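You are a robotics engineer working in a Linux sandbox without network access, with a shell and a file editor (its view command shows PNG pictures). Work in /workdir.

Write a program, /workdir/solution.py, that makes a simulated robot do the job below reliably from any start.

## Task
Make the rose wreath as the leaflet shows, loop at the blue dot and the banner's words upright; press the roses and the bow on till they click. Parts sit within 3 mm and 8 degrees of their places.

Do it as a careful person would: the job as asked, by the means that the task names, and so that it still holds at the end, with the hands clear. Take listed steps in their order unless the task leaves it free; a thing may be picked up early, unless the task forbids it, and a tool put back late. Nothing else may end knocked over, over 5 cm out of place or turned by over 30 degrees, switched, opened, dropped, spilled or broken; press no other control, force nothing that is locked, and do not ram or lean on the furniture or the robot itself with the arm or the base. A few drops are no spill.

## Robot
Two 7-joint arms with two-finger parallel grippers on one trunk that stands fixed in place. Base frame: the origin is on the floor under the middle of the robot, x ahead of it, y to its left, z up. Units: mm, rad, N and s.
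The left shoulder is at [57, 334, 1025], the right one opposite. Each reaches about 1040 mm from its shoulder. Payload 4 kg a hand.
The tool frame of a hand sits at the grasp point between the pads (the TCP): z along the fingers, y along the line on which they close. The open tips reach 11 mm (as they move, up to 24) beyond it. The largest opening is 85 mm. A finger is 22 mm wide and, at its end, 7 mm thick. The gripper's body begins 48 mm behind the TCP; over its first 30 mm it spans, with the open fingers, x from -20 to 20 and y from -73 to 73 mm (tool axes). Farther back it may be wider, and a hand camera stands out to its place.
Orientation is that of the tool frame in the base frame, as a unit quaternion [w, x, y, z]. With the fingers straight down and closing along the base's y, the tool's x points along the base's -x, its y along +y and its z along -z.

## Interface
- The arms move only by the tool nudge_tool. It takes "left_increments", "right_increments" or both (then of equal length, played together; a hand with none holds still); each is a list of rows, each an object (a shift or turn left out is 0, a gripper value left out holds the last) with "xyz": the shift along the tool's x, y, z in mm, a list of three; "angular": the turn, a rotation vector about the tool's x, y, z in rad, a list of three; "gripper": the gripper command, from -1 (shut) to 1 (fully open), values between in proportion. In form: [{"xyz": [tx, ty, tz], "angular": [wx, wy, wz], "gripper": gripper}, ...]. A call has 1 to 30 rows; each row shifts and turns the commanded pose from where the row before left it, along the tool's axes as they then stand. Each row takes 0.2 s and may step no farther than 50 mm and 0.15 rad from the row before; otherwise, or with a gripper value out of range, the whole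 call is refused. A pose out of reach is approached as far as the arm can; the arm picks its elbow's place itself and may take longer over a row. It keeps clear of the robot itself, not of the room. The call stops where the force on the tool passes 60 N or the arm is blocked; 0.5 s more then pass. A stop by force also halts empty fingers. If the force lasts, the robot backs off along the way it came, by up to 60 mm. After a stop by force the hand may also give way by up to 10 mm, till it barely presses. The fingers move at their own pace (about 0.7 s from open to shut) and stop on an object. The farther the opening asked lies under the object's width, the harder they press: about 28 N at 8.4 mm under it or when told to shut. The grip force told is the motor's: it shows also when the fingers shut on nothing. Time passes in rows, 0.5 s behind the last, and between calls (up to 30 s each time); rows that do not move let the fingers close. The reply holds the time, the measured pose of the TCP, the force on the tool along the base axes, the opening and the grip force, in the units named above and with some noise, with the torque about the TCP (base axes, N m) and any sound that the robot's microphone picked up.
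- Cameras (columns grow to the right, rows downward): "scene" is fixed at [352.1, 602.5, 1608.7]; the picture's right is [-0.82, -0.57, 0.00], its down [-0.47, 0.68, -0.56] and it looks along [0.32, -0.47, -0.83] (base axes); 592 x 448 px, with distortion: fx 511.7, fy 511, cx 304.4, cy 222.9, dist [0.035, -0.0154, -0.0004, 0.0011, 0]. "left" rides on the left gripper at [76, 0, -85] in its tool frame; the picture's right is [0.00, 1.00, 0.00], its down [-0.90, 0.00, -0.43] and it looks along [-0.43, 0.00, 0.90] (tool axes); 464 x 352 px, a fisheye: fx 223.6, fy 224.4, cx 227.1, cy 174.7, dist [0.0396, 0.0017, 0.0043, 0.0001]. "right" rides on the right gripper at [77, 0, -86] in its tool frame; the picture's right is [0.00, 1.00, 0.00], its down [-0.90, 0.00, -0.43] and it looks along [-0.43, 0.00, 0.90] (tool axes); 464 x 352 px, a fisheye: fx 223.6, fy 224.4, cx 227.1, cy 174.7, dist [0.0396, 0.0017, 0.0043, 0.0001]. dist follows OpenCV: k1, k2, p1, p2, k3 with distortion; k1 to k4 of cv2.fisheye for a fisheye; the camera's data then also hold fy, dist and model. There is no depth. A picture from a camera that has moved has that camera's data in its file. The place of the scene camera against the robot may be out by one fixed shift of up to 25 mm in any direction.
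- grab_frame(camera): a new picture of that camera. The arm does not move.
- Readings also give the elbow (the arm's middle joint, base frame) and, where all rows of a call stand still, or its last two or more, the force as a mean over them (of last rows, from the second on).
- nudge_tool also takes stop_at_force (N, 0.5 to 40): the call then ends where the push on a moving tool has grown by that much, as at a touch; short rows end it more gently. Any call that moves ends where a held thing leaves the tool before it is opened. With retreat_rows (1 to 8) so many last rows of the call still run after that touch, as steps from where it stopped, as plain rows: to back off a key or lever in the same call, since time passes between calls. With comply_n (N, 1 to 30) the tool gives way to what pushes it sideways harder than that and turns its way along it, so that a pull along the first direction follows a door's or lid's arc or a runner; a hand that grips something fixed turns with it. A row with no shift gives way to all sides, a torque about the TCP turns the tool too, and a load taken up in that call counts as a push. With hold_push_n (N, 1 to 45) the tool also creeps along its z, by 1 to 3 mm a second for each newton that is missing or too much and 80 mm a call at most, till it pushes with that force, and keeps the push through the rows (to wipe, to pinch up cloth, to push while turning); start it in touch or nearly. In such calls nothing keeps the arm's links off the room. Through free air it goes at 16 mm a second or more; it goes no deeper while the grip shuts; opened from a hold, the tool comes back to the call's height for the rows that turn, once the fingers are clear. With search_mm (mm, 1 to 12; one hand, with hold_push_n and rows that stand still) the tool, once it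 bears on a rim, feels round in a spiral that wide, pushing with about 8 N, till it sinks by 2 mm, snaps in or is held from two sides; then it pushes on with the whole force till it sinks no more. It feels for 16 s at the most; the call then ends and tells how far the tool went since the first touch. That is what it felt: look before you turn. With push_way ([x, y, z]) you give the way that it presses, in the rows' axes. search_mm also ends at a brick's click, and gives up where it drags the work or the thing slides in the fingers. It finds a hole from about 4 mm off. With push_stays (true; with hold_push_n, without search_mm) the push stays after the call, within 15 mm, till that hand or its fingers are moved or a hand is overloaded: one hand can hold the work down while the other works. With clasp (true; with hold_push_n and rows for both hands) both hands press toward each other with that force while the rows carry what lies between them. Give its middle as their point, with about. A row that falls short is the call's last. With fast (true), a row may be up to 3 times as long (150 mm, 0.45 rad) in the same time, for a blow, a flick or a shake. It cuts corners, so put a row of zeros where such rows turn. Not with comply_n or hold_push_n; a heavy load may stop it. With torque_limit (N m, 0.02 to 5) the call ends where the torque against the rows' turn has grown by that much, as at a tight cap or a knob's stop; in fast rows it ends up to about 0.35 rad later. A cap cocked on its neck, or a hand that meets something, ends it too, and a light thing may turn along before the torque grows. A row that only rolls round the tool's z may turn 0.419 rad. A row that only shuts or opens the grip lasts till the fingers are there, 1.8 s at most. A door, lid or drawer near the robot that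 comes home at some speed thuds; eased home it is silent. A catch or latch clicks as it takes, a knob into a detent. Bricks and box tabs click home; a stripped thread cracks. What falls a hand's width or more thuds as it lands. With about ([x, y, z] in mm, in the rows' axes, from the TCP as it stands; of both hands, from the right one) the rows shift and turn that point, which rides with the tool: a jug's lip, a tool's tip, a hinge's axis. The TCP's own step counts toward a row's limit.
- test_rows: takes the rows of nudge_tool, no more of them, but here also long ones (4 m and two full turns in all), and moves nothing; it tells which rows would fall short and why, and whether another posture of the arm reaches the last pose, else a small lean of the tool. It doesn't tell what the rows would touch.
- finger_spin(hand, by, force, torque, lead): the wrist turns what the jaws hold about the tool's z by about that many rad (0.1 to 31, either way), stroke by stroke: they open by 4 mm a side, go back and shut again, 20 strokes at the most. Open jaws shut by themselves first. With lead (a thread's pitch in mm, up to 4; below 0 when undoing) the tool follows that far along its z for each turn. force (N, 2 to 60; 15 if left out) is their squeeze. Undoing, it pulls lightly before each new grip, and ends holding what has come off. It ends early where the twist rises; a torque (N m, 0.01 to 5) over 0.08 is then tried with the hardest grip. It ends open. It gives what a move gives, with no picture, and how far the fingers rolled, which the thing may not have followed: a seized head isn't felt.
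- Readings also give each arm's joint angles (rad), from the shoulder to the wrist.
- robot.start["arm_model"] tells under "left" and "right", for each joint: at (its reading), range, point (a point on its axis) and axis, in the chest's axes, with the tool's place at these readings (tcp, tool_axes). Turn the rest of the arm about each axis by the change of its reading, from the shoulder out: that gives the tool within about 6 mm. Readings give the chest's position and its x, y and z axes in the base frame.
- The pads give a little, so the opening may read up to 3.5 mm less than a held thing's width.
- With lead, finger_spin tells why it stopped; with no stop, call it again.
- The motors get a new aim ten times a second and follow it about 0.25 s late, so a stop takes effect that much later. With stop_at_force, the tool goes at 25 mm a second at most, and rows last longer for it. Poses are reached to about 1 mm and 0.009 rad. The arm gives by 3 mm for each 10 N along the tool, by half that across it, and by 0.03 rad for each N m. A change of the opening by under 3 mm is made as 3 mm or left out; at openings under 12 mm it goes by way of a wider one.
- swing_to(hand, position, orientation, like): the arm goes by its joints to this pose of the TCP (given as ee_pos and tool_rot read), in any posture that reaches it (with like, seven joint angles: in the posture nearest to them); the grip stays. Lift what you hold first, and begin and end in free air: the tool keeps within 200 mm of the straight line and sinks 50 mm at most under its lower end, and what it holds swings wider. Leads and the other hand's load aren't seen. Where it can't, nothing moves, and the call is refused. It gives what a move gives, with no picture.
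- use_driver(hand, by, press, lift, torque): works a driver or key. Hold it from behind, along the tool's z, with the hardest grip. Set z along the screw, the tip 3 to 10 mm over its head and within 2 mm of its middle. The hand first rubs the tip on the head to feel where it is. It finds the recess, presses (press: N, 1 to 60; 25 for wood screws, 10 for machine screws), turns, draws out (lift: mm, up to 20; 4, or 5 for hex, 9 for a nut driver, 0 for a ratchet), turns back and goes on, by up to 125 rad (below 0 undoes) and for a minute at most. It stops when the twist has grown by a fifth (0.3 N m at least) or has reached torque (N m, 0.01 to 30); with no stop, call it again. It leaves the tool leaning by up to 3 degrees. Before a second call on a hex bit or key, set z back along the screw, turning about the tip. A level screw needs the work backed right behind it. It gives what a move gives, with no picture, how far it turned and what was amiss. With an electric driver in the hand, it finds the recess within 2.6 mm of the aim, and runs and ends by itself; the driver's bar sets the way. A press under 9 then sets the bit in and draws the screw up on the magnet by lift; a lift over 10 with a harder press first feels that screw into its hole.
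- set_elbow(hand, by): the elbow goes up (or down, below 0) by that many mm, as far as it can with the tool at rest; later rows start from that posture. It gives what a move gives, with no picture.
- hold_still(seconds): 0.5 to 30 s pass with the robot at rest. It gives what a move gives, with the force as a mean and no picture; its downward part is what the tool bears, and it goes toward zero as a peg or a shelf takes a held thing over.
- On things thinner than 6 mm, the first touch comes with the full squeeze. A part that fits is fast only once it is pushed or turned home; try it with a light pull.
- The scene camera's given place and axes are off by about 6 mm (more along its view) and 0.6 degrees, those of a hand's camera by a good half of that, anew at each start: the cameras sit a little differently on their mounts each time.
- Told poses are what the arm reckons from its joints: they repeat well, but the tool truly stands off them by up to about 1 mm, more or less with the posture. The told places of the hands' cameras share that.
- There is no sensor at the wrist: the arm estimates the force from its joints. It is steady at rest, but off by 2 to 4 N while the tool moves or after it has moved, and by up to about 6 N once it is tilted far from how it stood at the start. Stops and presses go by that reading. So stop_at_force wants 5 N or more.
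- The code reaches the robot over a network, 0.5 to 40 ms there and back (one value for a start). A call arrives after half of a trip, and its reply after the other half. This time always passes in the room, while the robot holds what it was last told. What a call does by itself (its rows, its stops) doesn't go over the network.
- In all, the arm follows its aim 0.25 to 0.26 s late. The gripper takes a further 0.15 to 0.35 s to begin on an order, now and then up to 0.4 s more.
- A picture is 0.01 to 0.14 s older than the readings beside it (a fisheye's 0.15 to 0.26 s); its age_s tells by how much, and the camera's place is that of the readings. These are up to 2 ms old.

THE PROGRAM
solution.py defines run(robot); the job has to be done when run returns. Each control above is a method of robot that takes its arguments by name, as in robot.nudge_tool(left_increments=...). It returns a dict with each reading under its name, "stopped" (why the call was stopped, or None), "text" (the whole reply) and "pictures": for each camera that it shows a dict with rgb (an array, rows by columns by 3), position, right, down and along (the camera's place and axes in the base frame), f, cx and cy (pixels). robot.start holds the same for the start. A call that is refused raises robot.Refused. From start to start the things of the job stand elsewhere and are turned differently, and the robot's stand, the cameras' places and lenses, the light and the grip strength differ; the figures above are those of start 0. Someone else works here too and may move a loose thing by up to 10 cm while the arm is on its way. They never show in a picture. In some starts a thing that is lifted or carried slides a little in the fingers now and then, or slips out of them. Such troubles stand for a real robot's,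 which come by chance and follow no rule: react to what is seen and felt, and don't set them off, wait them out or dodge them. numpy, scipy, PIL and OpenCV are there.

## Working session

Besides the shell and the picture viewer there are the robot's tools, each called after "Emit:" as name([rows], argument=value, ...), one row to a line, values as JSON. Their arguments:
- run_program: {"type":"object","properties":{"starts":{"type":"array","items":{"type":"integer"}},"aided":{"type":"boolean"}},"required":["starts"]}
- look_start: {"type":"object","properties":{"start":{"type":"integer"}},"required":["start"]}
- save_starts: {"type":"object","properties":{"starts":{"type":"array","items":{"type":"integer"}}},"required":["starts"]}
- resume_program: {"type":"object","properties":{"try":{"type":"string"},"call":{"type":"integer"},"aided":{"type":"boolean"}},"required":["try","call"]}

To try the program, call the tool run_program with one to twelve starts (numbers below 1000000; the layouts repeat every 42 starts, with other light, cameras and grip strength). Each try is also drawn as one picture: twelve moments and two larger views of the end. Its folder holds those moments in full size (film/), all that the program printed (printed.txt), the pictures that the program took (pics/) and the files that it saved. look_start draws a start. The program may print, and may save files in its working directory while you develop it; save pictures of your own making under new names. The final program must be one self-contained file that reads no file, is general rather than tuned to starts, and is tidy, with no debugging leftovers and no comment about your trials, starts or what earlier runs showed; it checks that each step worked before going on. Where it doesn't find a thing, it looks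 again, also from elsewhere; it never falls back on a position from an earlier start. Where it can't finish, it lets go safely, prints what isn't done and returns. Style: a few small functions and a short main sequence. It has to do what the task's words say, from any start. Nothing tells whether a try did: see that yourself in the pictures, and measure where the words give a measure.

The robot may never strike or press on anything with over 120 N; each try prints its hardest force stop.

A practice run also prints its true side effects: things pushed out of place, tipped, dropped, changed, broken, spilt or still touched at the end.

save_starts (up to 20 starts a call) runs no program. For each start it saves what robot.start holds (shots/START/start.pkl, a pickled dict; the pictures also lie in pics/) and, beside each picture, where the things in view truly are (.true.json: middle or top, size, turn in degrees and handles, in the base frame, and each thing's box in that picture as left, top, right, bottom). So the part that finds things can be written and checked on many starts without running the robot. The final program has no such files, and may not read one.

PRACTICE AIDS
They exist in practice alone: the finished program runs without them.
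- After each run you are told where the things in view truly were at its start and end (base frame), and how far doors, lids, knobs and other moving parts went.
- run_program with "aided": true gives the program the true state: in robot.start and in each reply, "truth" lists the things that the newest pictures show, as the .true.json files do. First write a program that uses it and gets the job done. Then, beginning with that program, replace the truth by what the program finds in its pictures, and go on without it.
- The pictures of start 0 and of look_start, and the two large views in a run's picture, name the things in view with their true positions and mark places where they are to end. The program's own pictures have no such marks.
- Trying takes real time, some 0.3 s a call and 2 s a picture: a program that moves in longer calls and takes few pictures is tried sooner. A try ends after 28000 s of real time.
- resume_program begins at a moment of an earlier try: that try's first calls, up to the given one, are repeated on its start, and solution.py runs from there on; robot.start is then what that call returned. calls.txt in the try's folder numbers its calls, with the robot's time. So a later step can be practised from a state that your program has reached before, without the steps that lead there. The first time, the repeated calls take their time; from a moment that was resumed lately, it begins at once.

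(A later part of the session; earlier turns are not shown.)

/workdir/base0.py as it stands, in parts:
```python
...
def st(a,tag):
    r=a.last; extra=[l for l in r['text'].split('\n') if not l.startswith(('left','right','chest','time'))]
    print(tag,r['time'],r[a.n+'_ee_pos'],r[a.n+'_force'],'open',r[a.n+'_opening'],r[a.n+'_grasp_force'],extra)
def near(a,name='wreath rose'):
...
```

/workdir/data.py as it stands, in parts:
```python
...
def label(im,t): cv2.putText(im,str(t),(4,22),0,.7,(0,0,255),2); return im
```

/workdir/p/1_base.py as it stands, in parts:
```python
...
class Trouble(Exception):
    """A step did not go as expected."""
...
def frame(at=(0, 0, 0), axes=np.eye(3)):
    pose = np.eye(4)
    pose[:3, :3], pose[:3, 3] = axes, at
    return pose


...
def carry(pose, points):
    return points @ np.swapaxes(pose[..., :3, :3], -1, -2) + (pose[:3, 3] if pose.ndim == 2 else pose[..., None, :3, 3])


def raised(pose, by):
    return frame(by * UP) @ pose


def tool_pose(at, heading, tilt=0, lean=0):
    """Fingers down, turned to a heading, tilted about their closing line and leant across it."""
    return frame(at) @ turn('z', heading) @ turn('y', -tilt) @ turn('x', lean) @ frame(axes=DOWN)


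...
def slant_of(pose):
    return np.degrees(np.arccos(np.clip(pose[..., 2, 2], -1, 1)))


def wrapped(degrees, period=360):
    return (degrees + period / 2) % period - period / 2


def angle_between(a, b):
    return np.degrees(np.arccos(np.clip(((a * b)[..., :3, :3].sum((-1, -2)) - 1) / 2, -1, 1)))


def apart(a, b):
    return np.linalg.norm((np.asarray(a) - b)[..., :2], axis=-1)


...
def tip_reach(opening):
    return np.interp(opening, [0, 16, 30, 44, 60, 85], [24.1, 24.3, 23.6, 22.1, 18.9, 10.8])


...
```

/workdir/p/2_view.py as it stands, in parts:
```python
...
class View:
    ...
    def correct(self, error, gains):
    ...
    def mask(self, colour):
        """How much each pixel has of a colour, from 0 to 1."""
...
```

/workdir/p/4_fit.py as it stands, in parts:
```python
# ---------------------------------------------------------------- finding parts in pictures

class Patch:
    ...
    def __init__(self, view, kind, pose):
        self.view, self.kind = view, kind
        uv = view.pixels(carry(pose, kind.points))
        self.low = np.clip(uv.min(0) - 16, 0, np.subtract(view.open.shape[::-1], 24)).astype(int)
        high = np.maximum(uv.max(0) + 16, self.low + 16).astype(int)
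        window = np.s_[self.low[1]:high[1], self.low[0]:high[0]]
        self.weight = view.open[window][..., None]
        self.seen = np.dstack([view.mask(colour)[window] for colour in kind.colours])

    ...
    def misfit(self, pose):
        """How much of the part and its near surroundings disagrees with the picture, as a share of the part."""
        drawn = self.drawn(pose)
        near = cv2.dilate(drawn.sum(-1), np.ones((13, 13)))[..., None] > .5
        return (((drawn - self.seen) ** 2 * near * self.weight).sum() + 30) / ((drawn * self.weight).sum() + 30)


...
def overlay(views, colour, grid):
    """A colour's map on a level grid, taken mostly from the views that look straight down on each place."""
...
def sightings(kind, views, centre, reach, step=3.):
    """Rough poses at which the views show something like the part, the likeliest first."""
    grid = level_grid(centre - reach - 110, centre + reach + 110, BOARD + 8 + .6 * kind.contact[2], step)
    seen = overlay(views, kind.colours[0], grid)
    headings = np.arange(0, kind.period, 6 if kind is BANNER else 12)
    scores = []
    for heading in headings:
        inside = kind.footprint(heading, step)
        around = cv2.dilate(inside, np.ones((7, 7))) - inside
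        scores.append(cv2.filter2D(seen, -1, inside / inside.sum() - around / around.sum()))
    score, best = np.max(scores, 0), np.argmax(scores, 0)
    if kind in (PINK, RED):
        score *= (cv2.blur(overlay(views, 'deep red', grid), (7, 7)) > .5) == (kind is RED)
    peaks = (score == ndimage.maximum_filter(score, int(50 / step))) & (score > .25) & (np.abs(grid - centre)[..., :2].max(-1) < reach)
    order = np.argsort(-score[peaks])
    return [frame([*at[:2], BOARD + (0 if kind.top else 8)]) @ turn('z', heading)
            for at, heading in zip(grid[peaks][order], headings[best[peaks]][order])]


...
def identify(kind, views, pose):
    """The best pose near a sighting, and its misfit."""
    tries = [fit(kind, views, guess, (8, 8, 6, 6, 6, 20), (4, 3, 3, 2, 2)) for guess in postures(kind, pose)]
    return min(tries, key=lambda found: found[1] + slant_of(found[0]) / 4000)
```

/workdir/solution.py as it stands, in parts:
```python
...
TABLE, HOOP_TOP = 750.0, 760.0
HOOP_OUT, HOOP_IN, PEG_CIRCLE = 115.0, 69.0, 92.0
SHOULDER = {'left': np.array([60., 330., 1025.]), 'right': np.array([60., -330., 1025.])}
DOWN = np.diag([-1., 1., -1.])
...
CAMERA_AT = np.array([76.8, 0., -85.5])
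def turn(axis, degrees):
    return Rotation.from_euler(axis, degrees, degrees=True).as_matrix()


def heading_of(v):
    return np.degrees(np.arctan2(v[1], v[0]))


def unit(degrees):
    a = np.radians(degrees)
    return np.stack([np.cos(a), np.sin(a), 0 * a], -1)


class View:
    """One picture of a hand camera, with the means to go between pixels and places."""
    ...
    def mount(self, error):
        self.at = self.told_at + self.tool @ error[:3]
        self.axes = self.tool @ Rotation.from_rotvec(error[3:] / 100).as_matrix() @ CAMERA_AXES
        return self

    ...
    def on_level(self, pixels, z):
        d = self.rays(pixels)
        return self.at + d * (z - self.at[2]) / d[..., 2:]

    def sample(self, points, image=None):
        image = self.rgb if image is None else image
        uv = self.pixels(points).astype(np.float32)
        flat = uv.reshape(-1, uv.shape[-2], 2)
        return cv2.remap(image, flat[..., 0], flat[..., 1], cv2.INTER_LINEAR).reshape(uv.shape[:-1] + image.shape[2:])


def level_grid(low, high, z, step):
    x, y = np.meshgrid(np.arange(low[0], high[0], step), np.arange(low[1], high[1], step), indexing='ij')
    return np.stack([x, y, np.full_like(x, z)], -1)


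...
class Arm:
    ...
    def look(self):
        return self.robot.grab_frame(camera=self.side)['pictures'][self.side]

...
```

View /workdir/v/a.png

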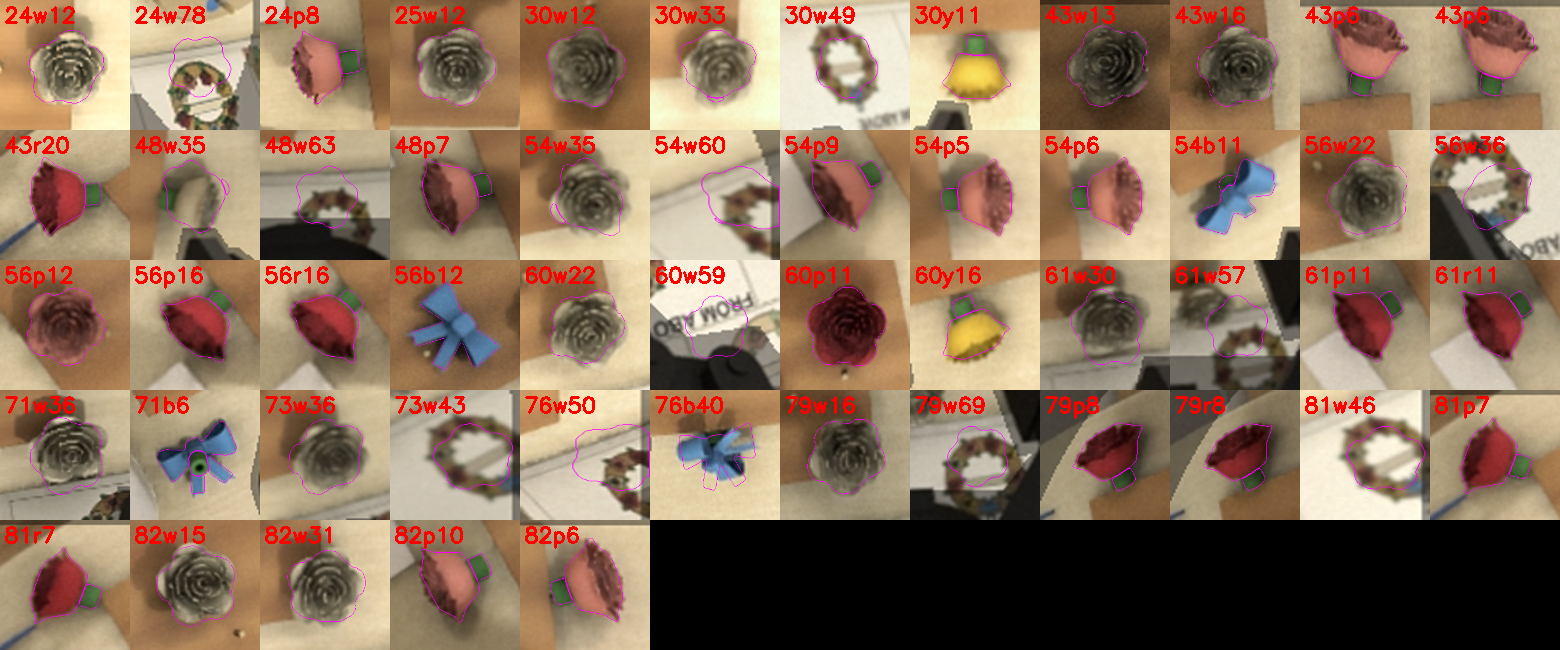

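```bash
cd /workdir && python - <<'E'
s=open('p/4_fit.py').read()
s=s.replace('''    if kind in (PINK, RED):
        score *= (cv2.blur(overlay(views, 'deep red', grid), (7, 7)) > .5) == (kind is RED)
''','')
s=s.replace('''    order = np.argsort(-score[peaks])
''','''    if kind in (PINK, RED):
        peaks &= (cv2.blur(overlay(views, 'deep red', grid), (7, 7)) > .5 * cv2.blur(seen, (7, 7))) == (kind is RED)
    order = np.argsort(-score[peaks])
''')
s=s.replace("self.weight = view.open[window][..., None]","self.weight = view.open[window][..., None] * np.float32([1, 1.7][:len(kind.colours)])")
s=s.replace("(((drawn - self.seen) ** 2 * near * self.weight).sum() + 30) / ((drawn * self.weight).sum() + 30)","((((drawn - self.seen) * self.weight) ** 2 * near).sum() + 30) / ((drawn * self.weight).sum() + 30)")
open('p/4_fit.py','w').write(s)
E
cat > p/5_hoop.py <<'E'
# ---------------------------------------------------------------- the hoop and the room round it

def hoop_pose(x):
    return frame([x[0], x[1], 0]) @ turn('z', x[2])


def place_of(hoop, kind, peg):
    """Where a part belongs on the wreath."""
    radius = PEG_CIRCLE * np.cos(np.radians(80)) if kind is BANNER else PEG_CIRCLE
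    return hoop_pose(hoop) @ turn('z', 40 * peg) @ frame([radius, 0, kind.seat]) @ turn('z', kind.twist)


def spot_hoop(views):
    """Rough place of the hoop: where an outer and an inner circle of edges lie, turned to where the band is bluest."""
    grid = level_grid((330, -420), (980, 420), HOOP_TOP - 2, 3.)
    k = level_grid((-126, -126), (127, 127), 0, 3.)
    r = apart(k, 0) + 1e-6
    ring = np.exp(-(r - HOOP_OUT) ** 2 / 18) / HOOP_OUT - np.exp(-(r - HOOP_IN) ** 2 / 18) / HOOP_IN
    ring /= np.abs(ring).sum()
    score = 0
    for view in views:
        gx, gy = np.gradient(cv2.GaussianBlur(np.log(view.sample(view.raw, grid)[..., 2] + 10), (0, 0), 1))
        size = np.hypot(gx, gy) + .03
        score = score + cv2.filter2D(gx / size, -1, ring * k[..., 0] / r) + cv2.filter2D(gy / size, -1, ring * k[..., 1] / r)
    centre = grid[np.unravel_index(score.argmax(), score.shape)]
    band = centre + np.linspace(82, 102, 6)[:, None, None] * unit(np.arange(360.))
    blueness = 0
    for view in views:
        red, _, blue = np.moveaxis(view.sample(view.raw, band) + 10, -1, 0)
        blueness = blueness + (view.sample(view.open, band) * np.maximum(0, np.log(blue / red))).mean(0)
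    return np.r_[centre[:2], ndimage.gaussian_filter1d(blueness, 5, mode='wrap').argmax()], score.max() / len(views)


def hoop_circles(hoop):
    centre = np.r_[hoop[:2], HOOP_TOP]
    return (centre, HOOP_OUT), (centre + (PEG_CIRCLE + .7) * unit(hoop[2]), DOT)


def edge_pixels(view, centre, radius, reach):
    """Pixels on the edge of the hoop's face, or of the blue dot, within some reach of where it is expected."""
    out = unit(np.arange(0, 360, 6 if radius == DOT else 2))
    steps = np.arange(-reach - 2, reach + 2.1, .25)
    along = np.cross(out, UP)[:, None, None] * np.linspace(-1, 1, 5)[:, None, None] * min(1.5, radius / 15)
    rim = centre + radius * out
    colour = view.sample(view.rgb, rim[:, None, None] + out[:, None, None] * steps[:, None] + along).mean(1) + 3
    red, green, blue = np.moveaxis(colour, -1, 0)
    level = (red - blue) / colour.sum(-1) if radius == DOT else blue / blue.mean(1, keepdims=True)
    slope = ndimage.gaussian_filter1d(level, 2, axis=1, order=1)
    row, peak = np.arange(len(out)), slope[:, 8:-8].argmax(1) + 8
    a, b, c = (slope[row, peak + i] for i in (-1, 0, 1))
    found = rim + out * (steps[peak] + .25 * np.clip(.5 * (a - c) / (a - 2 * b + c - 1e-9), -1, 1))[:, None]
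    inside, outside = (np.log(colour[row, peak + i] / green[row, peak + i, None]) for i in (-8, 8))
    good = (b > .01) & (b >= np.maximum(a, c)) & (view.sample(view.open, found) > .9)
    if radius == DOT:
        good &= (inside[:, 2] > inside[:, 0]) & (outside[:, 0] > outside[:, 2])
    else:
        good &= (((view.at - rim) * out).sum(1) < 0) & (abs(inside[:, 0] - .2) < .2) & (outside[:, 2] > inside[:, 2] + .1)
    return view.pixels(found[good])


def fit_hoop(views, hoop, reaches, calibrate=False):
    """Fits the hoop's x, y and turn to its edges, and with calibrate also the camera's mount. Tells how many edge points agree."""
    x = np.r_[hoop, np.zeros(6 * calibrate)]
    slack = np.array([5, 5, 1, 6, 6, 6, 1.5, 1.5, 1.5])[:len(x)]

    def gaps(x):
        seen = [view.mount(x[3:]) if calibrate else view for view in views]
        return np.concatenate([apart(view.on_level(pixels, HOOP_TOP), centre) - radius
                               for view, pair in zip(seen, edges) for pixels, (centre, radius) in zip(pair, hoop_circles(x))])

    for reach in reaches:
        edges = [[edge_pixels(view, *circle, reach) for circle in hoop_circles(x)] for view in views]
        before = np.r_[x[:3], np.zeros(6 * calibrate)]
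        x = least_squares(lambda x: np.r_[gaps(x), (x - before) / slack], x, loss='soft_l1', f_scale=.3).x
        agreeing = (abs(gaps(x)) < .6).sum()
    return x, agreeing


def white_balance(views, hoop):
    """Gains that give the hoop's band its known colour."""
    band = np.r_[hoop[:2], HOOP_TOP] + np.array([80, 105.])[:, None, None] * unit(np.arange(0, 360, 6.))
    colours = np.concatenate([view.sample(view.raw, band)[view.sample(view.open, band) > .9] for view in views]) + 1
    return np.exp([.17, 0, -.41] - np.median(np.log(colours / colours[:, 1:2]), 0))


class Skyline:
    """How high pale things such as the leaflet may stand: every line of sight that ends on bare wood lowers it."""

    LOW, STEP = np.array([150., -850.]), 8.

    def __init__(self):
        self.grid = level_grid(self.LOW, (1100, 850), 0, self.STEP)
        self.height = np.where(self.grid[..., 0] < 400, TABLE, 1040.)

    def carve(self, view):
        wood = cv2.morphologyEx(np.uint8((cv2.blur(view.mask('paper'), (5, 5)) < .5) & (view.open > 0)), cv2.MORPH_OPEN, np.ones((21, 21)))
        labels, _ = ndimage.label(wood)
        wood = np.float32(wood & (np.bincount(labels.ravel()) > 6000)[labels])
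        for z in np.arange(TABLE, view.at[2] - 40, 10):
            self.height[(view.sample(wood, self.grid + z * UP) > .9) & (self.height > z)] = z

    def at(self, points):
        index = np.clip(np.round((points[..., :2] - self.LOW) / self.STEP), 0, np.subtract(self.height.shape, 1)).astype(int)
        return self.height[index[..., 0], index[..., 1]]


E
cat > p/6_arm.py <<'E'
# ---------------------------------------------------------------- the arms

def hand_points(opening):
    """Points on the outside of the hand and its camera, in the tool frame."""
    y, z = opening / 2, tip_reach(opening)
    return np.r_[box((-11, 11), (-y - 8, y + 8), (z,)), box((-11, 11), (-y - 14, y + 14), (z - 20,)),
                 box((-15, 15), (-y - 34, y + 34), (z - 46,)), box((-20, 20), (-58 - y / 3, 58 + y / 3), (-55,)),
                 box((-42, 42), (-35, 35), (-90, -170)), box((60, 100), (-22, 22), (-66,))]


class Arm:
    def __init__(self, robot, side, skyline):
        self.robot, self.side, self.skyline, self.reply = robot, side, skyline, robot.start
        self.sign = 1 if side == 'left' else -1
        self.error, self.gains = np.zeros(6), np.ones(3)
        self.pose = self.measured()
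        self.clicks, self.survey = 0, []

    def read(self, name):
        return np.array(self.reply[f'{self.side}_{name}'], float)

    def measured(self):
        return frame(self.read('ee_pos'), Rotation.from_quat(np.roll(self.read('tool_rot'), -1)).as_matrix())

    def wrist(self, pose):
        return pose[..., :3, 3] - 309.5 * pose[..., :3, 2] - SHOULDER[self.side]

    def roll(self, pose):
        """The heading against the arm's own direction, counted so that the last joint works from 25 to 280 degrees."""
        across = pose[..., :3, 1]
        return (self.sign * (heading_of(across) - 90 - heading_of(self.wrist(pose))) + 27) % 360 - 27

    def angles(self, pose):
        _, pitch, lean = Rotation.from_matrix(pose[:3, :3] @ DOWN).as_euler('ZYX', degrees=True)
        heading = heading_of(-pose[:3, 0])
        near = heading_of(self.wrist(pose)) + self.sign * self.roll(pose)
        return np.array([near + wrapped(heading - near), -pitch, lean])

    def strain(self, poses, opening, others=(), own=None):
        """How awkward poses are, for reach and for what stands round them; over about 10 is not to be tried."""
        reach = np.linalg.norm(self.wrist(poses) + 30 * UP, axis=-1)
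        cost = np.maximum(0, reach - 700) ** 2 / 60 + np.maximum(0, 400 - reach) / 10
        cost += np.maximum(0, abs(self.roll(poses) - 152) - 120) ** 2 / 15 + (slant_of(poses) - 180) ** 2 / 500
        points = carry(poses, hand_points(opening))
        ground = self.skyline.at(points) + 4
        if own is not None:
            ground[apart(points, own) < 42] = TABLE
        for other in others:
            ground = np.maximum(ground, other[2] - 6 * np.maximum(0, apart(points, other) - 25))
        sunk = np.maximum(ground, TABLE + 25) - points[..., 2]
        sunk[..., :8] = np.where(ground > TABLE + 25, sunk, 0)[..., :8]
        return cost + np.minimum(np.maximum(0, sunk).max(-1), 60) / 2

    def play(self, rows, **options):
        for first in range(0, len(rows), 30):
            self.reply = self.robot.nudge_tool(**{self.side + '_increments': rows[first:first + 30]}, **options)
            self.clicks += 'snap' in str(self.reply.get('heard'))
            if self.reply['stopped'] or 'out of reach' in self.reply['text']:
                self.pose = self.measured()
            if self.reply['stopped']:
                return False
        return True

    def rows(self, pose, step=45.):
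        """Rows along a straight line, turning the way round that the wrist allows."""
        first, last = np.r_[self.pose[:3, 3], self.angles(self.pose)], np.r_[pose[:3, 3], self.angles(pose)]
        count = int(max(np.linalg.norm((last - first)[:3]) / step, abs(last - first)[3:].sum() / 8)) + 1
        way = [tool_pose(x[:3], *x[3:]) for x in np.linspace(first, last, count + 1)]
        self.pose = pose
        return [{'xyz': step[:3, 3].tolist(), 'angular': Rotation.from_matrix(step[:3, :3]).as_rotvec().tolist()}
                for step in (np.linalg.inv(a) @ b for a, b in zip(way, way[1:]))]

    def go(self, *way, step=45., **options):
        """Goes through poses in free air and makes sure that it got there."""
        if not self.play([row for pose in way for row in self.rows(pose, step)] + [{}, {}], **options):
            raise Trouble(f'the {self.side} arm was stopped: {self.reply["stopped"]}')
        measured = self.measured()
        if np.linalg.norm((measured - way[-1])[:3, 3]) > 5 or angle_between(measured, way[-1]) > 3:
            self.pose = measured
            raise Trouble(f'the {self.side} arm did not get to {way[-1][:3, 3].round()}')
        turned = Rotation.from_matrix(measured[:3, :3] @ self.pose[:3, :3].T).as_rotvec()
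        self.pose = frame((.7 * self.pose + .3 * measured)[:3, 3], Rotation.from_rotvec(.3 * turned).as_matrix() @ self.pose[:3, :3])

    def settle(self, pose):
        """Goes to a pose close by and takes out what the joints leave over."""
        for _ in range(3):
            self.go(pose, step=10)
            if apart(self.read('ee_pos'), pose[:3, 3]) < .4:
                break
            self.pose = frame(self.read('ee_pos'), self.pose[:3, :3])

    def travel(self, pose, height=875.):
        """Up, across at a height of the TCP, and down."""
        way = []
        for end in (self.pose, pose):
            if end[2, 3] < height:
                over = raised(end, height - end[2, 3])
                wrist = self.wrist(over)
                way.append(frame(-max(0, np.linalg.norm(wrist) - 722) * unit(heading_of(wrist))) @ over)
        self.go(*way, pose)

    def feel(self, pose, force, step=5.):
        """Moves gently toward a pose; tells whether it got there without meeting that force."""
        return self.play(self.rows(pose, step) + [{}], stop_at_force=force)

    def grip(self, opening):
        self.play([{'gripper': opening / 42.5 - 1}, {}])

    def look(self):
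        picture = self.robot.grab_frame(camera=self.side)['pictures'][self.side]
        return View(picture, float(self.read('opening'))).correct(self.error, self.gains)

    def look_at(self, target, distance, heading=None, aside=0):
        """Takes a picture of a place from above, at about that heading if one is given."""
        heading = self.angles(self.pose)[0] if heading is None else heading
        eye = CAMERA_AT + distance * np.array([-.17, aside, .985])
        options = [(tool_pose(target, heading + by, tilt) @ frame(-eye), abs(by) / 60) for by in range(-180, 180, 15) for tilt in (0, 10, 20, 30)]
        poses, costs = map(np.array, zip(*options))
        costs += self.strain(poses, self.read('opening'))
        if costs.min() > 12:
            raise Trouble(f'the {self.side} hand can not look at {np.round(target)}')
        self.travel(poses[costs.argmin()])
        view = self.look()
        self.skyline.carve(view)
        return view

    def park(self):
        self.travel(tool_pose([420, 450 * self.sign, 1000], 45 * self.sign), 920)


E
cat > p/7_job.py <<'E'
# ---------------------------------------------------------------- the job

class Bench:
    """The two arms and what is known of the hoop."""

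    def __init__(self, robot):
        self.skyline = Skyline()
        self.arms = self.left, self.right = Arm(robot, 'left', self.skyline), Arm(robot, 'right', self.skyline)
        self.hoop, self.active, self.home = None, None, None
        self.done = []
        self.dice = np.random.default_rng(0)

    def use(self, arm):
        if self.active not in (None, arm):
            self.active.park()
        self.active = arm
        return arm

    def centre(self):
        return np.r_[self.hoop[:2], HOOP_TOP]

    def blooms(self):
        """The tops of the roses that are on the wreath."""
        return [carry(place_of(self.hoop, kind, peg), kind.top * UP) for kind, peg in self.done if kind.top]


def overview(bench):
    """Finds the hoop from high up with both cameras."""
    for x, y in ((520, 300), (560, 220), (480, 260)):
        views = []
        for arm in bench.arms:
            arm.travel(tool_pose([x, y * arm.sign, 1000], 15 * arm.sign))
            views.append(arm.look())
        bench.hoop, score = spot_hoop(views)
        if score > .18:
            for arm in bench.arms:
                arm.park()
            bench.home = bench.centre()
            return views
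    raise Trouble('the hoop is not to be seen')


def calibrate(bench, arm):
    """Learns the camera's mount and colour cast from pictures of the bare hoop."""
    bench.use(arm)
    toward = heading_of(bench.centre() - SHOULDER[arm.side])
    views = []
    for roll, distance, aside in ((40, 250, 0), (40, 175, .3), (130, 175, -.3), (130, 240, .3), (220, 240, -.3), (220, 175, .3), (265, 175, -.2)):
        views.append(arm.look_at(bench.centre(), distance, toward + arm.sign * roll, aside).correct(np.zeros(6), arm.gains))
    x, agreeing = fit_hoop(views, spot_hoop(views[:1])[0], (12, 6, 3, 1.5), calibrate=True)
    if agreeing < 300:
        raise Trouble(f'the {arm.side} camera does not show the hoop well')
    bench.hoop, arm.error, arm.gains = x[:3], x[3:], white_balance(views, x)


def relocate_hoop(bench, arm):
    """Looks for the hoop afresh, from well above."""
    for distance in (290, 260, 320):
        view = arm.look_at(bench.centre(), distance)
        guess, _ = spot_hoop([view])
        hoop, agreeing = fit_hoop([view], guess, (9, 4, 2, 1.5))
        if agreeing > 50:
            bench.hoop = hoop
            return view
        if apart(guess, bench.centre()) < 130:
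            bench.hoop = guess
    raise Trouble('the hoop is not to be seen')


def track_hoop(bench, view):
    """Takes the hoop's place from a close picture; tells whether it was still about where it had been."""
    hoop, agreeing = fit_hoop([view], bench.hoop, (4, 2, 1.5))
    if agreeing >= 25:
        bench.hoop = hoop
    return agreeing >= 25


def draw_hoop_near(bench):
    """Slides the hoop toward the robot, over bare table, till both hands reach all of its pegs."""
    arm = bench.use(bench.left if bench.hoop[1] > -30 else bench.right)
    view = relocate_hoop(bench, arm)
    wanted = bench.hoop[0] - min(630, 60 + np.sqrt(690 ** 2 - (abs(bench.hoop[1]) + 330) ** 2))
    rim = bench.centre() - 10 * UP + (HOOP_OUT - 4) * unit(np.arange(110, 251, 5.))
    pull = 0
    while pull < wanted and (pull < 25 or view.sample(view.mask('table'), rim - [pull + 5, 0, 0])[8:-8].mean() > .8):
        pull += 5
    if pull > 10:
        between_pegs = 180 + wrapped(bench.hoop[2] + 20 - 180, 40)
        at = np.r_[bench.hoop[:2], TABLE + 3.5 + tip_reach(45)] + PEG_CIRCLE * unit(between_pegs)
        tool = tool_pose(at, between_pegs - 180 + 90 * arm.sign)
        arm.grip(70)
        arm.travel(raised(tool, 35))
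        if arm.feel(tool, 8):
            arm.grip(38)
            arm.feel(frame([-pull, 0, 0]) @ tool, 15)
            arm.grip(70)
        bench.hoop[0] += arm.pose[0, 3] - at[0]
        arm.go(raised(arm.pose, 40), step=10)


def search(bench, arm, kind):
    """Yields places where a loose part may lie: from the last survey first, then from new ones."""
    side = bench.home + [10, 300 * arm.sign, 0]
    for spots in ([], [(-80, -70), (80, -70), (80, 90), (-80, 90)], [(0, -300), (-130, -180), (-130, 0), (0, 170), (130, 0), (100, -200)]):
        if spots:
            arm.grip(85)
            arm.survey = []
            for x, y in spots:
                try:
                    arm.survey.append(arm.look_at(side + [x, y * arm.sign, 0], 250))
                except Trouble:
                    continue
            arm.leads = {}
        if not arm.survey:
            continue
        if not arm.leads:
            for other in (ROSES + [BOW] if arm is bench.right else [BANNER, LOOP, LEAF]):
                arm.leads[other] = [pose for pose in sightings(other, arm.survey, side - [0, 60 * arm.sign, 0], 370) if is_loose(bench, other, pose)]
        while arm.leads[kind]:
            yield arm.leads[kind].pop(0)


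def is_loose(bench, kind, pose):
    """Whether a pose is one for a part still to be put on: not among tall things, and not where a finished step is."""
    at = carry(pose, kind.contact)
    taken = [place_of(bench.hoop, done, peg)[:3, 3] for done, peg in bench.done if done.colours[0] == kind.colours[0]]
    return bench.skyline.at(at) < 815 and all(apart(at, place) > 22 for place in taken)


def grips_of(kind):
    """The ways to hold a part, as poses of the tool in its frame, and how uncomfortable each is."""
    leans = np.arange(-4, 4.1) * kind.give[1] if kind.give[1] else [0]
    back = frame((kind.depth - tip_reach(kind.squeeze[-1] + 2)) * UP)
    options = [(tool_pose(kind.contact, heading, tilt, lean) @ back, (tilt / kind.give[0]) ** 2 + (lean / (kind.give[1] or 1)) ** 2)
               for heading in (kind.headings if len(kind.headings) > 1 else (0, 180)) for tilt in range(-65, 66, 5) for lean in leans]
    return map(np.array, zip(*options))


def lowest_tip(tools, opening):
    return carry(tools, hand_points(opening)[:4])[..., 2].min(-1)


def turned_goals(kind, goal):
    return np.array([goal @ turn('z', heading) for heading in kind.headings])


def choose_grip(bench, arm, kind, part, goals, noise=0.):
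    """The pose to take a part with so that it can be brought to one of the goals, and the cost of that."""
    grips, costs = grips_of(kind)
    tools = part @ grips
    contact = carry(part, kind.contact)
    level = HOOP_TOP + 3 if apart(contact, bench.centre()) < 135 else BOARD
    floor = max(TABLE + .8, min(contact[2] - 2.5, level + 1.2))
    lift = np.maximum(0, floor - np.minimum(lowest_tip(tools, kind.squeeze[-1]), lowest_tip(tools, kind.gap)))
    tools[:, :3, 3] -= tools[:, :3, 2] * lift[:, None]
    near = [lead[:3, 3] + (other.top or 0) * UP for other, leads in arm.leads.items() for lead in leads if other.top and 30 < apart(lead[:3, 3], contact) < 140]
    costs = costs + (2 * lift / kind.depth) ** 2 + arm.strain(tools, kind.gap, near + bench.blooms(), contact)
    costs += abs(arm.roll(tools) - arm.roll(arm.pose)) / 150
    best = np.argsort(costs)[:120]
    ends = goals[:, None] @ np.linalg.inv(part) @ tools[best]
    costs = costs[best] + arm.strain(ends, kind.gap, bench.blooms(), goals[0, :3, 3]).min(0)
    pick = (costs + noise * bench.dice.random(len(costs))).argmin()
    return tools[best[pick]], costs[pick]


def free_spot(bench, arm, kind):
    """Upright poses at the emptiest place of the board."""
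    side = bench.home + [0, 300 * arm.sign, 0]
    grid = level_grid(side - 200, side + 200, BOARD, 2.)
    bare = overlay(arm.survey, 'board', grid) > .6
    room = 2 * ndimage.distance_transform_edt(bare)
    score = np.minimum(room, 45) - np.maximum(0, apart(grid, SHOULDER[arm.side]) - 560) / 10
    at = grid[np.unravel_index(score.argmax(), score.shape)]
    return np.array([frame(at) @ turn('z', heading) for heading in range(0, 360, 15)])


def rested(kind, pose):
    """A nearly level pose made level, and put on the table or the board if it is about there."""
    if slant_of(pose) > 6:
        return pose
    at = carry(pose, kind.contact) - kind.contact
    level = min((TABLE, BOARD), key=lambda z: abs(z - at[2]))
    return frame([*at[:2], level if abs(level - at[2]) < 3.5 else at[2]]) @ turn('z', heading_of(pose[:3, 0]))


def examine(bench, arm, kind, lead, peg, noise):
    """Looks at a part from above and from over its grip. Gives its pose, the tool's pose and whether it can go straight on."""
    arm.grip(kind.gap)
    views = [arm.look_at(carry(lead, kind.contact), 185)]
    near = [pose for pose in sightings(kind, views, lead[:3, 3], 120, 2.) if is_loose(bench, kind, pose)]
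    if not near:
        return None
    part, misfit = identify(kind, views, min(near, key=lambda pose: apart(pose[:3, 3], lead[:3, 3])))
    if kind is BANNER and part[1, 0] > 0:
        part = part @ turn('z', 180)
    hover = None
    for _ in range(4):
        if misfit > (.45 if kind is WHITE else .3):
            return None
        tool, cost = choose_grip(bench, arm, kind, rested(kind, part), turned_goals(kind, place_of(bench.hoop, kind, peg)), noise)
        direct = cost < 12 and slant_of(part) < (10 if kind in ROSES else 40)
        if not direct:
            tool, cost = choose_grip(bench, arm, kind, rested(kind, part), free_spot(bench, arm, kind), noise)
        note('plan', kind.name, part, misfit, direct, cost, arm.angles(tool))
        if hover is not None and np.linalg.norm((tool @ frame(-32 * UP) - hover)[:3, 3]) < 12 and angle_between(tool, hover) < 20:
            return part, tool, direct
        hover = tool @ frame(-32 * UP)
        arm.travel(hover, max(hover[2, 3] + 20, 850))
        views.append(arm.look())
        part, misfit = fit(kind, views, part, (5, 5, 8, 6, 6, 10))
        level = rested(kind, part)
        if level is not part:
            part, misfit = fit(kind, views, level, (5, 5, .5 if level[2, 3] in (TABLE, BOARD) else 3, .5, .5, 10), (1.5, .7, .7))
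        noise = 0
    return None


def holding(arm, kind):
    return arm.read('grasp_force') > 3.5 and arm.read('opening') > max(kind.squeeze[-1] + .3, 9)


def take(arm, kind, part, tool):
    """Grips a part and lifts it; gives its pose in the tool's frame."""
    arm.settle(tool @ frame(-25 * UP))
    if not arm.feel(tool, 8) and np.linalg.norm((arm.pose - tool)[:3, 3]) > 3:
        raise Trouble(f'the fingers met something beside the {kind.name}')
    for opening in kind.squeeze:
        arm.grip(opening)
        if arm.read('grasp_force') > 6.5:
            break
    held = np.linalg.inv(arm.measured()) @ part
    held[1, 3] -= carry(held, kind.contact)[1]
    note('gripped', arm.read('opening'), arm.read('grasp_force'))
    arm.go(raised(arm.pose, 28), step=6)
    if not holding(arm, kind):
        raise Trouble(f'the {kind.name} is not in the fingers')
    return held


def tool_for(bench, arm, kind, held, goals):
    """The easiest pose of the tool that brings the held part to one of the goals."""
    tools = goals @ np.linalg.inv(held)
    costs = arm.strain(tools, kind.gap, bench.blooms(), goals[0, :3, 3]) + abs(arm.roll(tools) - arm.roll(arm.pose)) / 150
    return tools[costs.argmin()]


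def line_up(bench, arm, kind, held, peg):
    """Brings the part over its peg and measures both in one picture; gives the tool's pose with the part just on the peg's tip."""
    for _ in range(5):
        tip = raised(place_of(bench.hoop, kind, peg), PEG_TOP - kind.seat)
        tool = tool_for(bench, arm, kind, held, turned_goals(kind, tip))
        arm.travel(raised(tool, 12), tool[2, 3] + (38 if bench.blooms() or kind.top else 18))
        view = arm.look()
        seen, misfit = fit(kind, [view], view.tool @ held, (2, 1.2, 1, 1.5, 3, 2))
        before, held = held, np.linalg.inv(view.tool) @ seen
        note('in hand', np.linalg.inv(before) @ held, misfit)
        if not holding(arm, kind) or misfit > .5:
            raise Trouble(f'the {kind.name} is not as it should be in the fingers')
        if not track_hoop(bench, view):
            relocate_hoop(bench, arm)
            continue
        shift = place_of(bench.hoop, kind, peg)[:3, 3] - tip[:3, 3]
        if apart(shift, 0) < 6:
            tip = raised(place_of(bench.hoop, kind, peg), PEG_TOP - kind.seat)
            if kind in ROSES:
                return frame((tip - tool @ held)[:3, 3]) @ tool, held
            return tool_for(bench, arm, kind, held, turned_goals(kind, tip)), held
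    raise Trouble(f'the {kind.name} could not be lined up with its peg')


def thread(arm, kind, tool):
    """Lowers the part onto its peg, trying round about where it lands on the tip."""
    hops = [np.zeros(3)] + [r * unit(a) for r, step in ((1.5, 60), (2.9, 30)) for a in range(0, 360, step)]
    for count, hop in enumerate(hops):
        over = frame(hop + 3 * UP) @ tool
        arm.settle(over)
        over = arm.pose
        arm.play(arm.rows(raised(over, -6.5), 1.2) + [{}, {}])
        lag = arm.read('ee_pos')[2] - arm.pose[2, 3]
        note('probe', count, lag, arm.read('force'))
        if not holding(arm, kind):
            break
        if lag < 1.3:
            down = raised(arm.pose, 3.5 + kind.seat - PEG_TOP + (1.5 if kind.top else .3))
            floor = TABLE + 1.5 if kind is BANNER else kind.seat + .7
            arm.feel(raised(down, max(0, floor - lowest_tip(down, kind.squeeze[-1]))), 7, 2.5)
            note('seated', arm.read('ee_pos')[2] - down[2, 3], arm.read('force'))
            return
        arm.play(arm.rows(over, 4))
    raise Trouble(f'the {kind.name} does not go onto its peg')


def let_go(arm, kind):
    arm.grip(kind.gap)
    arm.go(arm.pose @ frame(-12 * UP), raised(arm.pose @ frame(-12 * UP), 25), step=8)


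def set_down(bench, arm, kind, held):
    """Puts the held part upright on a free place of the board."""
    goals = free_spot(bench, arm, kind)
    tool = tool_for(bench, arm, kind, held, goals)
    arm.travel(raised(tool, 12), tool[2, 3] + 62)
    arm.feel(raised(tool, -1.5), 5, 1.5)
    let_go(arm, kind)
    arm.leads[kind].insert(0, goals[0])


def press(bench, arm, kind, peg, clicks):
    """Presses the part down with the shut finger tips till it clicks."""
    arm.grip(0)
    top = carry(place_of(bench.hoop, kind, peg), kind.top * UP)
    heading = arm.angles(arm.pose)[0]
    tools = np.array([tool_pose(top, heading + by, tilt) @ frame([-min(tilt, 8), 0, -tip_reach(0)]) for by in range(-180, 180, 15) for tilt in (0, 5, 10, 15, 20)])
    tool = tools[(arm.strain(tools, 0, own=top) + abs(arm.roll(tools) - arm.roll(arm.pose)) / 60).argmin()]
    arm.go(raised(tool, 12))
    for depth in (7, 10, 13, 16, 19):
        if arm.clicks > clicks or abs(arm.read('force')[2]) > 30:
            break
        arm.play(arm.rows(raised(tool, -depth), 2.5) + [{}])
        note('press', depth, arm.read('ee_pos')[2] - tool[2, 3], arm.read('force'), arm.clicks - clicks)
    arm.play(arm.rows(raised(tool, 15), 6))
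    if arm.clicks == clicks:
        raise Trouble(f'the {kind.name} did not click')


def sits_right(bench, arm, kind, peg):
    """Checks in a picture that the part sits on its peg as the leaflet shows."""
    view = arm.look()
    track_hoop(bench, view)
    goal = place_of(bench.hoop, kind, peg)
    seen, misfit = fit(kind, [view], goal, (4, 4, .5, 1, 1, 10))
    off = np.linalg.inv(goal) @ seen
    note('check', off, misfit)
    return misfit < .5 and apart(off[:3, 3], 0) < 3


def put_on(bench, kind, peg):
    """Does one step of the leaflet, trying again where something goes wrong."""
    arm = bench.use(bench.right if kind.top else bench.left)
    for attempt in range(7):
        held = None
        try:
            found = next(filter(None, (examine(bench, arm, kind, lead, peg, attempt) for lead in search(bench, arm, kind))), None)
            if found is None:
                raise Trouble(f'no loose {kind.name} is to be seen')
            part, tool, direct = found
            held = take(arm, kind, part, tool)
            if not direct:
                set_down(bench, arm, kind, held)
                continue
            clicks = arm.clicks
            tool, held = line_up(bench, arm, kind, held, peg)
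            thread(arm, kind, tool)
            let_go(arm, kind)
            if kind.top:
                press(bench, arm, kind, peg, clicks)
                arm.grip(kind.gap)
            if sits_right(bench, arm, kind, peg) or kind.top:
                bench.done.append((kind, peg))
                return
        except Trouble as trouble:
            print(f'{kind.name}, peg {peg}: {trouble}')
            arm.play(arm.rows(raised(arm.pose, 25), 8))
            if held is not None and holding(arm, kind):
                set_down(bench, arm, kind, held)
    raise Trouble(f'the {kind.name} for peg {peg} could not be put on')


E
cat > p/9_main.py <<'E'
def run(robot):
    bench = Bench(robot)
    try:
        views = overview(bench)
        for arm, view in zip(bench.arms, views):
            arm.gains = white_balance([view], bench.hoop)
            bench.skyline.carve(view.correct(arm.error, arm.gains))
        draw_hoop_near(bench)
        for arm in (bench.right, bench.left):
            calibrate(bench, arm)
        for kind, peg in STEPS:
            put_on(bench, kind, peg)
    except Trouble as trouble:
        print('Stopped:', trouble)
    for arm in bench.arms:
        arm.park()
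E
cat > hooks.py <<'E'


# ---- development hooks
import pickle, sys, traceback
_LOG=open('log.txt','w'); _REC=[]; _R=[None]; _N=[0]
def _f(a):
    if isinstance(a,np.ndarray) and a.shape==(4,4):
        return '<%.1f %.1f %.1f|%.1f %.1f %.1f>'%(*a[:3,3],*Rotation.from_matrix(a[:3,:3]).as_euler('ZYX',degrees=True))
    if isinstance(a,np.ndarray) and a.ndim: return '['+' '.join('%.1f'%v for v in a.ravel())+']'
    if isinstance(a,(float,np.floating,np.ndarray)): return '%.2f'%a
    return str(a)
def note(*a): _LOG.write('c%d '%_N[0]+' '.join(map(_f,a))+'\n'); _LOG.flush()
_print=print
def print(*a): _print(*a); note('!!',*a)
class _Robot:
    def __init__(s,r): s.r=r; s.start=r.start; s.Refused=r.Refused; s.pic=0
    def __getattr__(s,n):
        def f(**k):
            _N[0]+=1; r=getattr(s.r,n)(**k); _R[0]=r
            if n!='grab_frame' and n!='test_rows' and (r.get('stopped') or 'heard' in r or 'out of reach' in r['text']): note('   event',r.get('stopped'),r.get('heard'),'OOR'*('out of reach' in r['text']))
            return r
        return f
_VIEWS=[]
_look=Arm.look
def look(s):
    v=_look(s); v.n=len(_VIEWS); p=_R[0]['pictures'][s.side]
    _VIEWS.append(dict(pic=dict(p,rgb=cv2.imencode('.png',p['rgb'])[1]),opening=v.opening,error=s.error,gains=s.gains,side=s.side,truth=_R[0].get('truth'),call=_N[0])); note('   view',v.n,s.side,v.tool[:3,3],s.angles(v.tool)); return v
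Arm.look=look
_fit=fit
def fit(kind,views,pose,slack,*a):
    r=_fit(kind,views,pose,slack,*a); _REC.append((sys._getframe(1).f_code.co_name,kind.name,[v.n for v in views],pose,slack,r,_N[0])); return r
_fh=fit_hoop
def fit_hoop(views,hoop,*a,**k):
    r=_fh(views,hoop,*a,**k); note('hoop',[v.n for v in views],r[0],r[1]); return r
_put=put_on
def put_on(bench,kind,peg):
    note('=====',kind.name,peg,'t',_R[0]['time']); _B[0]=bench; _put(bench,kind,peg)
_B=[None]
_run=run
def run(robot):
    try: _run(_Robot(robot))
    except Exception: _print(traceback.format_exc()[-900:]); note('!! CRASH',traceback.format_exc())
    note('end t',_R[0]['time'])
    pickle.dump(dict(views=_VIEWS,fits=_REC,sky=_B[0] and _B[0].skyline.height,hoop=_B[0] and _B[0].hoop),open('rec.pkl','wb'))
E
cat > build.sh <<'E'
cd /workdir; cat p/*.py hooks.py > solution.py; python -c "import solution" && rm -f log.txt; wc -l solution.py
E
sed -i 's/self.clicks, self.survey = 0, \[\]/self.clicks, self.survey, self.leads = 0, [], {}/' p/6_arm.py; sh build.sh
```

```text
1033 solution.py
```

Emit:
run_program(starts=[32])

```text
start 32: the program crashed; ended at 56 s after 38 calls; force stops 0; side effects: none; picture: runs/017_start32/film.png
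truly, at the start (base frame, mm): wreath hoop middle [525.0, 8.0, 765.0], turned -89.0 degrees; greeting banner middle [635.0, 305.0, 769.0], turned -90.0 degrees; hanging loop middle [541.0, 216.0, 769.0], turned 180.0 degrees; leaf pair middle [425.0, 397.0, 768.0], turned -90.0 degrees; leaf pair middle [425.0, 305.0, 768.0], turned -90.0 degrees; leaf pair middle [425.0, 213.0, 768.0], turned -90.0 degrees; leaf pair middle [483.0, 397.0, 768.0], turned -90.0 degrees; leaf pair middle [483.0, 305.0, 768.0], turned -90.0 degrees; leaf pair middle [483.0, 213.0, 768.0], turned -90.0 degrees; leaf pair middle [541.0, 397.0, 768.0], turned -90.0 degrees; leaf pair middle [541.0, 305.0, 768.0], turned -90.0 degrees; wreath rose middle [519.0, -267.0, 774.0], turned -171.0 degrees; wreath rose middle [443.0, -190.0, 774.0], turned 103.0 degrees; wreath rose middle [672.0, -290.0, 774.0], turned 139.0 degrees; wreath rose middle [464.0, -396.0, 774.0], turned -61.0 degrees; wreath rose middle [551.0, -370.0, 774.0], turned -90.0 degrees
truly, at the end (base frame, mm): wreath hoop middle [525.0, 8.0, 765.0], turned -89.0 degrees; greeting banner middle [635.0, 305.0, 769.0], turned -90.0 degrees; hanging loop middle [541.0, 216.0, 769.0], turned 180.0 degrees; leaf pair middle [425.0, 397.0, 768.0], turned -90.0 degrees; leaf pair middle [425.0, 305.0, 768.0], turned -90.0 degrees; leaf pair middle [425.0, 213.0, 768.0], turned -90.0 degrees; leaf pair middle [483.0, 397.0, 768.0], turned -90.0 degrees; leaf pair middle [483.0, 305.0, 768.0], turned -90.0 degrees; leaf pair middle [483.0, 213.0, 768.0], turned -90.0 degrees; leaf pair middle [541.0, 397.0, 768.0], turned -90.0 degrees; leaf pair middle [541.0, 305.0, 768.0], turned -90.0 degrees; wreath rose middle [519.0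, -267.0, 774.0], turned -171.0 degrees; wreath rose middle [443.0, -190.0, 774.0], turned 103.0 degrees; wreath rose middle [672.0, -290.0, 774.0], turned 139.0 degrees; wreath rose middle [464.0, -396.0, 774.0], turned -61.0 degrees; wreath rose middle [551.0, -370.0, 774.0], turned -90.0 degrees
Traceback (most recent call last):
  File "solution.py", line 1030, in run
    try: _run(_Robot(robot))
         ~~~~^^^^^^^^^^^^^^^
  File "solution.py", line 985, in run
    put_on(bench, kind, peg)
    ~~~~~~^^^^^^^^^^^^^^^^^^
  File "solution.py", line 1026, in put_on
    note('=====',kind.name,peg,'t',_R[0]['time']); _B[0]=bench; _put(bench,kind,peg)
                                   ~~~~~^^^^^^^^
KeyError: 'time'

Traceback (most recent call last):
  File "solution.py", line 1032, in run
    note('end t',_R[0]['time'])
                 ~~~~~^^^^^^^^
KeyError: 'time'
```

```bash
cd /workdir && python - <<'E'
s=open('hooks.py').read()
s=s.replace("_R[0]=r\n","_R[0]=r; _T[0]=r.get('time',_T[0])\n").replace("_R[0]['time']","_T[0]").replace("_N=[0]","_N=[0]; _T=[0]")
open('hooks.py','w').write(s)
E
wc -l p/*; sh build.sh; cat runs/017_start32/log.txt
```

```text
  101 p/1_base.py
   90 p/2_view.py
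   79 p/3_kinds.py
   99 p/4_fit.py
  106 p/5_hoop.py
  130 p/6_arm.py
  368 p/7_job.py
   16 p/9_main.py
  989 total
1033 solution.py
c2    view 0 left [519.9 298.9 1000.8] [15.0 -0.2 -0.1]
c4    view 1 right [520.1 -300.2 999.1] [-15.0 0.1 -0.1]
c8    view 2 left [541.3 22.5 960.9] [45.0 0.1 -0.1]
c8 hoop [2] [532.1 4.5 1.3] 196
c11    view 3 right [566.1 1.9 919.2] [-4.7 -0.2 -0.2]
c13    view 4 right [574.5 -51.7 845.6] [-4.7 0.1 -0.0]
c15    view 5 right [580.3 -46.6 846.5] [-94.7 -0.0 0.0]
c17    view 6 right [456.8 -25.4 910.5] [-94.7 -0.0 0.0]
c19    view 7 right [490.4 -64.3 910.4] [-184.9 -0.1 -0.1]
c21    view 8 right [489.3 61.1 846.0] [-184.6 -0.0 0.2]
c23    view 9 right [475.0 18.4 846.6] [-229.4 -0.1 0.0]
c23 hoop [3, 4, 5, 6, 7, 8, 9] [525.0 8.5 1.6 -2.0 1.0 0.3 -0.3 -0.4 -0.3] 974
c26    view 10 left [559.1 10.9 921.9] [5.3 -0.1 -0.1]
c28    view 11 left [576.9 -39.7 847.6] [5.4 0.1 -0.1]
c30    view 12 left [468.7 50.3 847.9] [95.1 0.1 -0.2]
c32    view 13 left [593.2 50.8 911.2] [95.6 -0.0 -0.0]
c34    view 14 left [496.1 -67.6 912.1] [185.3 -0.0 0.1]
c36    view 15 left [473.2 56.4 848.0] [185.2 -0.0 0.1]
c38    view 16 left [522.4 -50.6 847.3] [230.0 -0.1 -0.2]
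c38 hoop [10, 11, 12, 13, 14, 15, 16] [525.8 6.6 1.5 3.7 5.4 -2.5 -0.1 -0.2 -0.6] 1045
c38 !! CRASH Traceback (most recent call last):
  File "solution.py", line 1030, in run
    try: _run(_Robot(robot))
         ~~~~^^^^^^^^^^^^^^^
  File "solution.py", line 985, in run
    put_on(bench, kind, peg)
    ~~~~~~^^^^^^^^^^^^^^^^^^
  File "solution.py", line 1026, in put_on
    note('=====',kind.name,peg,'t',_R[0]['time']); _B[0]=bench; _put(bench,kind,peg)
                                   ~~~~~^^^^^^^^
KeyError: 'time'
```

Emit:
run_program(starts=[32])

```text
start 32: the program ran to its end; ended at 786 s after 558 calls; force stops 0; side effects: none; picture: runs/018_start32/film.png
truly, at the start (base frame, mm): wreath hoop middle [525.0, 8.0, 765.0], turned -89.0 degrees; greeting banner middle [635.0, 305.0, 769.0], turned -90.0 degrees; hanging loop middle [541.0, 216.0, 769.0], turned 180.0 degrees; leaf pair middle [425.0, 397.0, 768.0], turned -90.0 degrees; leaf pair middle [425.0, 305.0, 768.0], turned -90.0 degrees; leaf pair middle [425.0, 213.0, 768.0], turned -90.0 degrees; leaf pair middle [483.0, 397.0, 768.0], turned -90.0 degrees; leaf pair middle [483.0, 305.0, 768.0], turned -90.0 degrees; leaf pair middle [483.0, 213.0, 768.0], turned -90.0 degrees; leaf pair middle [541.0, 397.0, 768.0], turned -90.0 degrees; leaf pair middle [541.0, 305.0, 768.0], turned -90.0 degrees; wreath rose middle [519.0, -267.0, 774.0], turned -171.0 degrees; wreath rose middle [443.0, -190.0, 774.0], turned 103.0 degrees; wreath rose middle [672.0, -290.0, 774.0], turned 139.0 degrees; wreath rose middle [464.0, -396.0, 774.0], turned -61.0 degrees; wreath rose middle [551.0, -370.0, 774.0], turned -90.0 degrees
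truly, at the end (base frame, mm): wreath hoop middle [527.0, 6.0, 765.0], turned -88.0 degrees; greeting banner middle [543.0, 6.0, 761.0], turned -88.0 degrees; hanging loop middle [638.0, 8.0, 765.0], turned -89.0 degrees; leaf pair middle [440.0, -28.0, 767.0], turned -138.0 degrees; leaf pair middle [438.0, 36.0, 767.0], turned -179.0 degrees; leaf pair middle [540.0, 98.0, 767.0], turned -75.0 degrees; leaf pair middle [482.0, -76.0, 767.0], turned -98.0 degrees; leaf pair middle [599.0, -52.0, 767.0], turned -18.0 degrees; leaf pair middle [545.0, -85.0, 767.0], turned -58.0 degrees; leaf pair middle [596.0, 68.0, 767.0], turned -102.0 degrees; leaf pair middle [478.0, 85.0, 767.0], turned -38.0 degrees; wreath rose middle [571.0, 36.0, 773.0], turned 61.0 degrees; wreath rose middle [443.0, -190.0, 774.0], turned 103.0 degrees; wreath rose middle [672.0, -290.0, 774.0], turned 139.0 degrees; wreath rose middle [464.0, -396.0, 774.0], turned -61.0 degrees; wreath rose middle [551.0, -370.0, 774.0], turned -90.0 degrees
white rose, peg 1: the white rose did not click
white rose, peg 6: the right hand can not look at [769.  12. 784.]
white rose, peg 6: the white rose is not in the fingers
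white rose, peg 6: the white rose is not in the fingers
white rose, peg 6: the white rose is not in the fingers
white rose, peg 6: the white rose is not in the fingers
white rose, peg 6: the right arm did not get to [ 911. -342.  812.]
white rose, peg 6: the white rose is not in the fingers
Stopped: the white rose for peg 6 could not be put on
```

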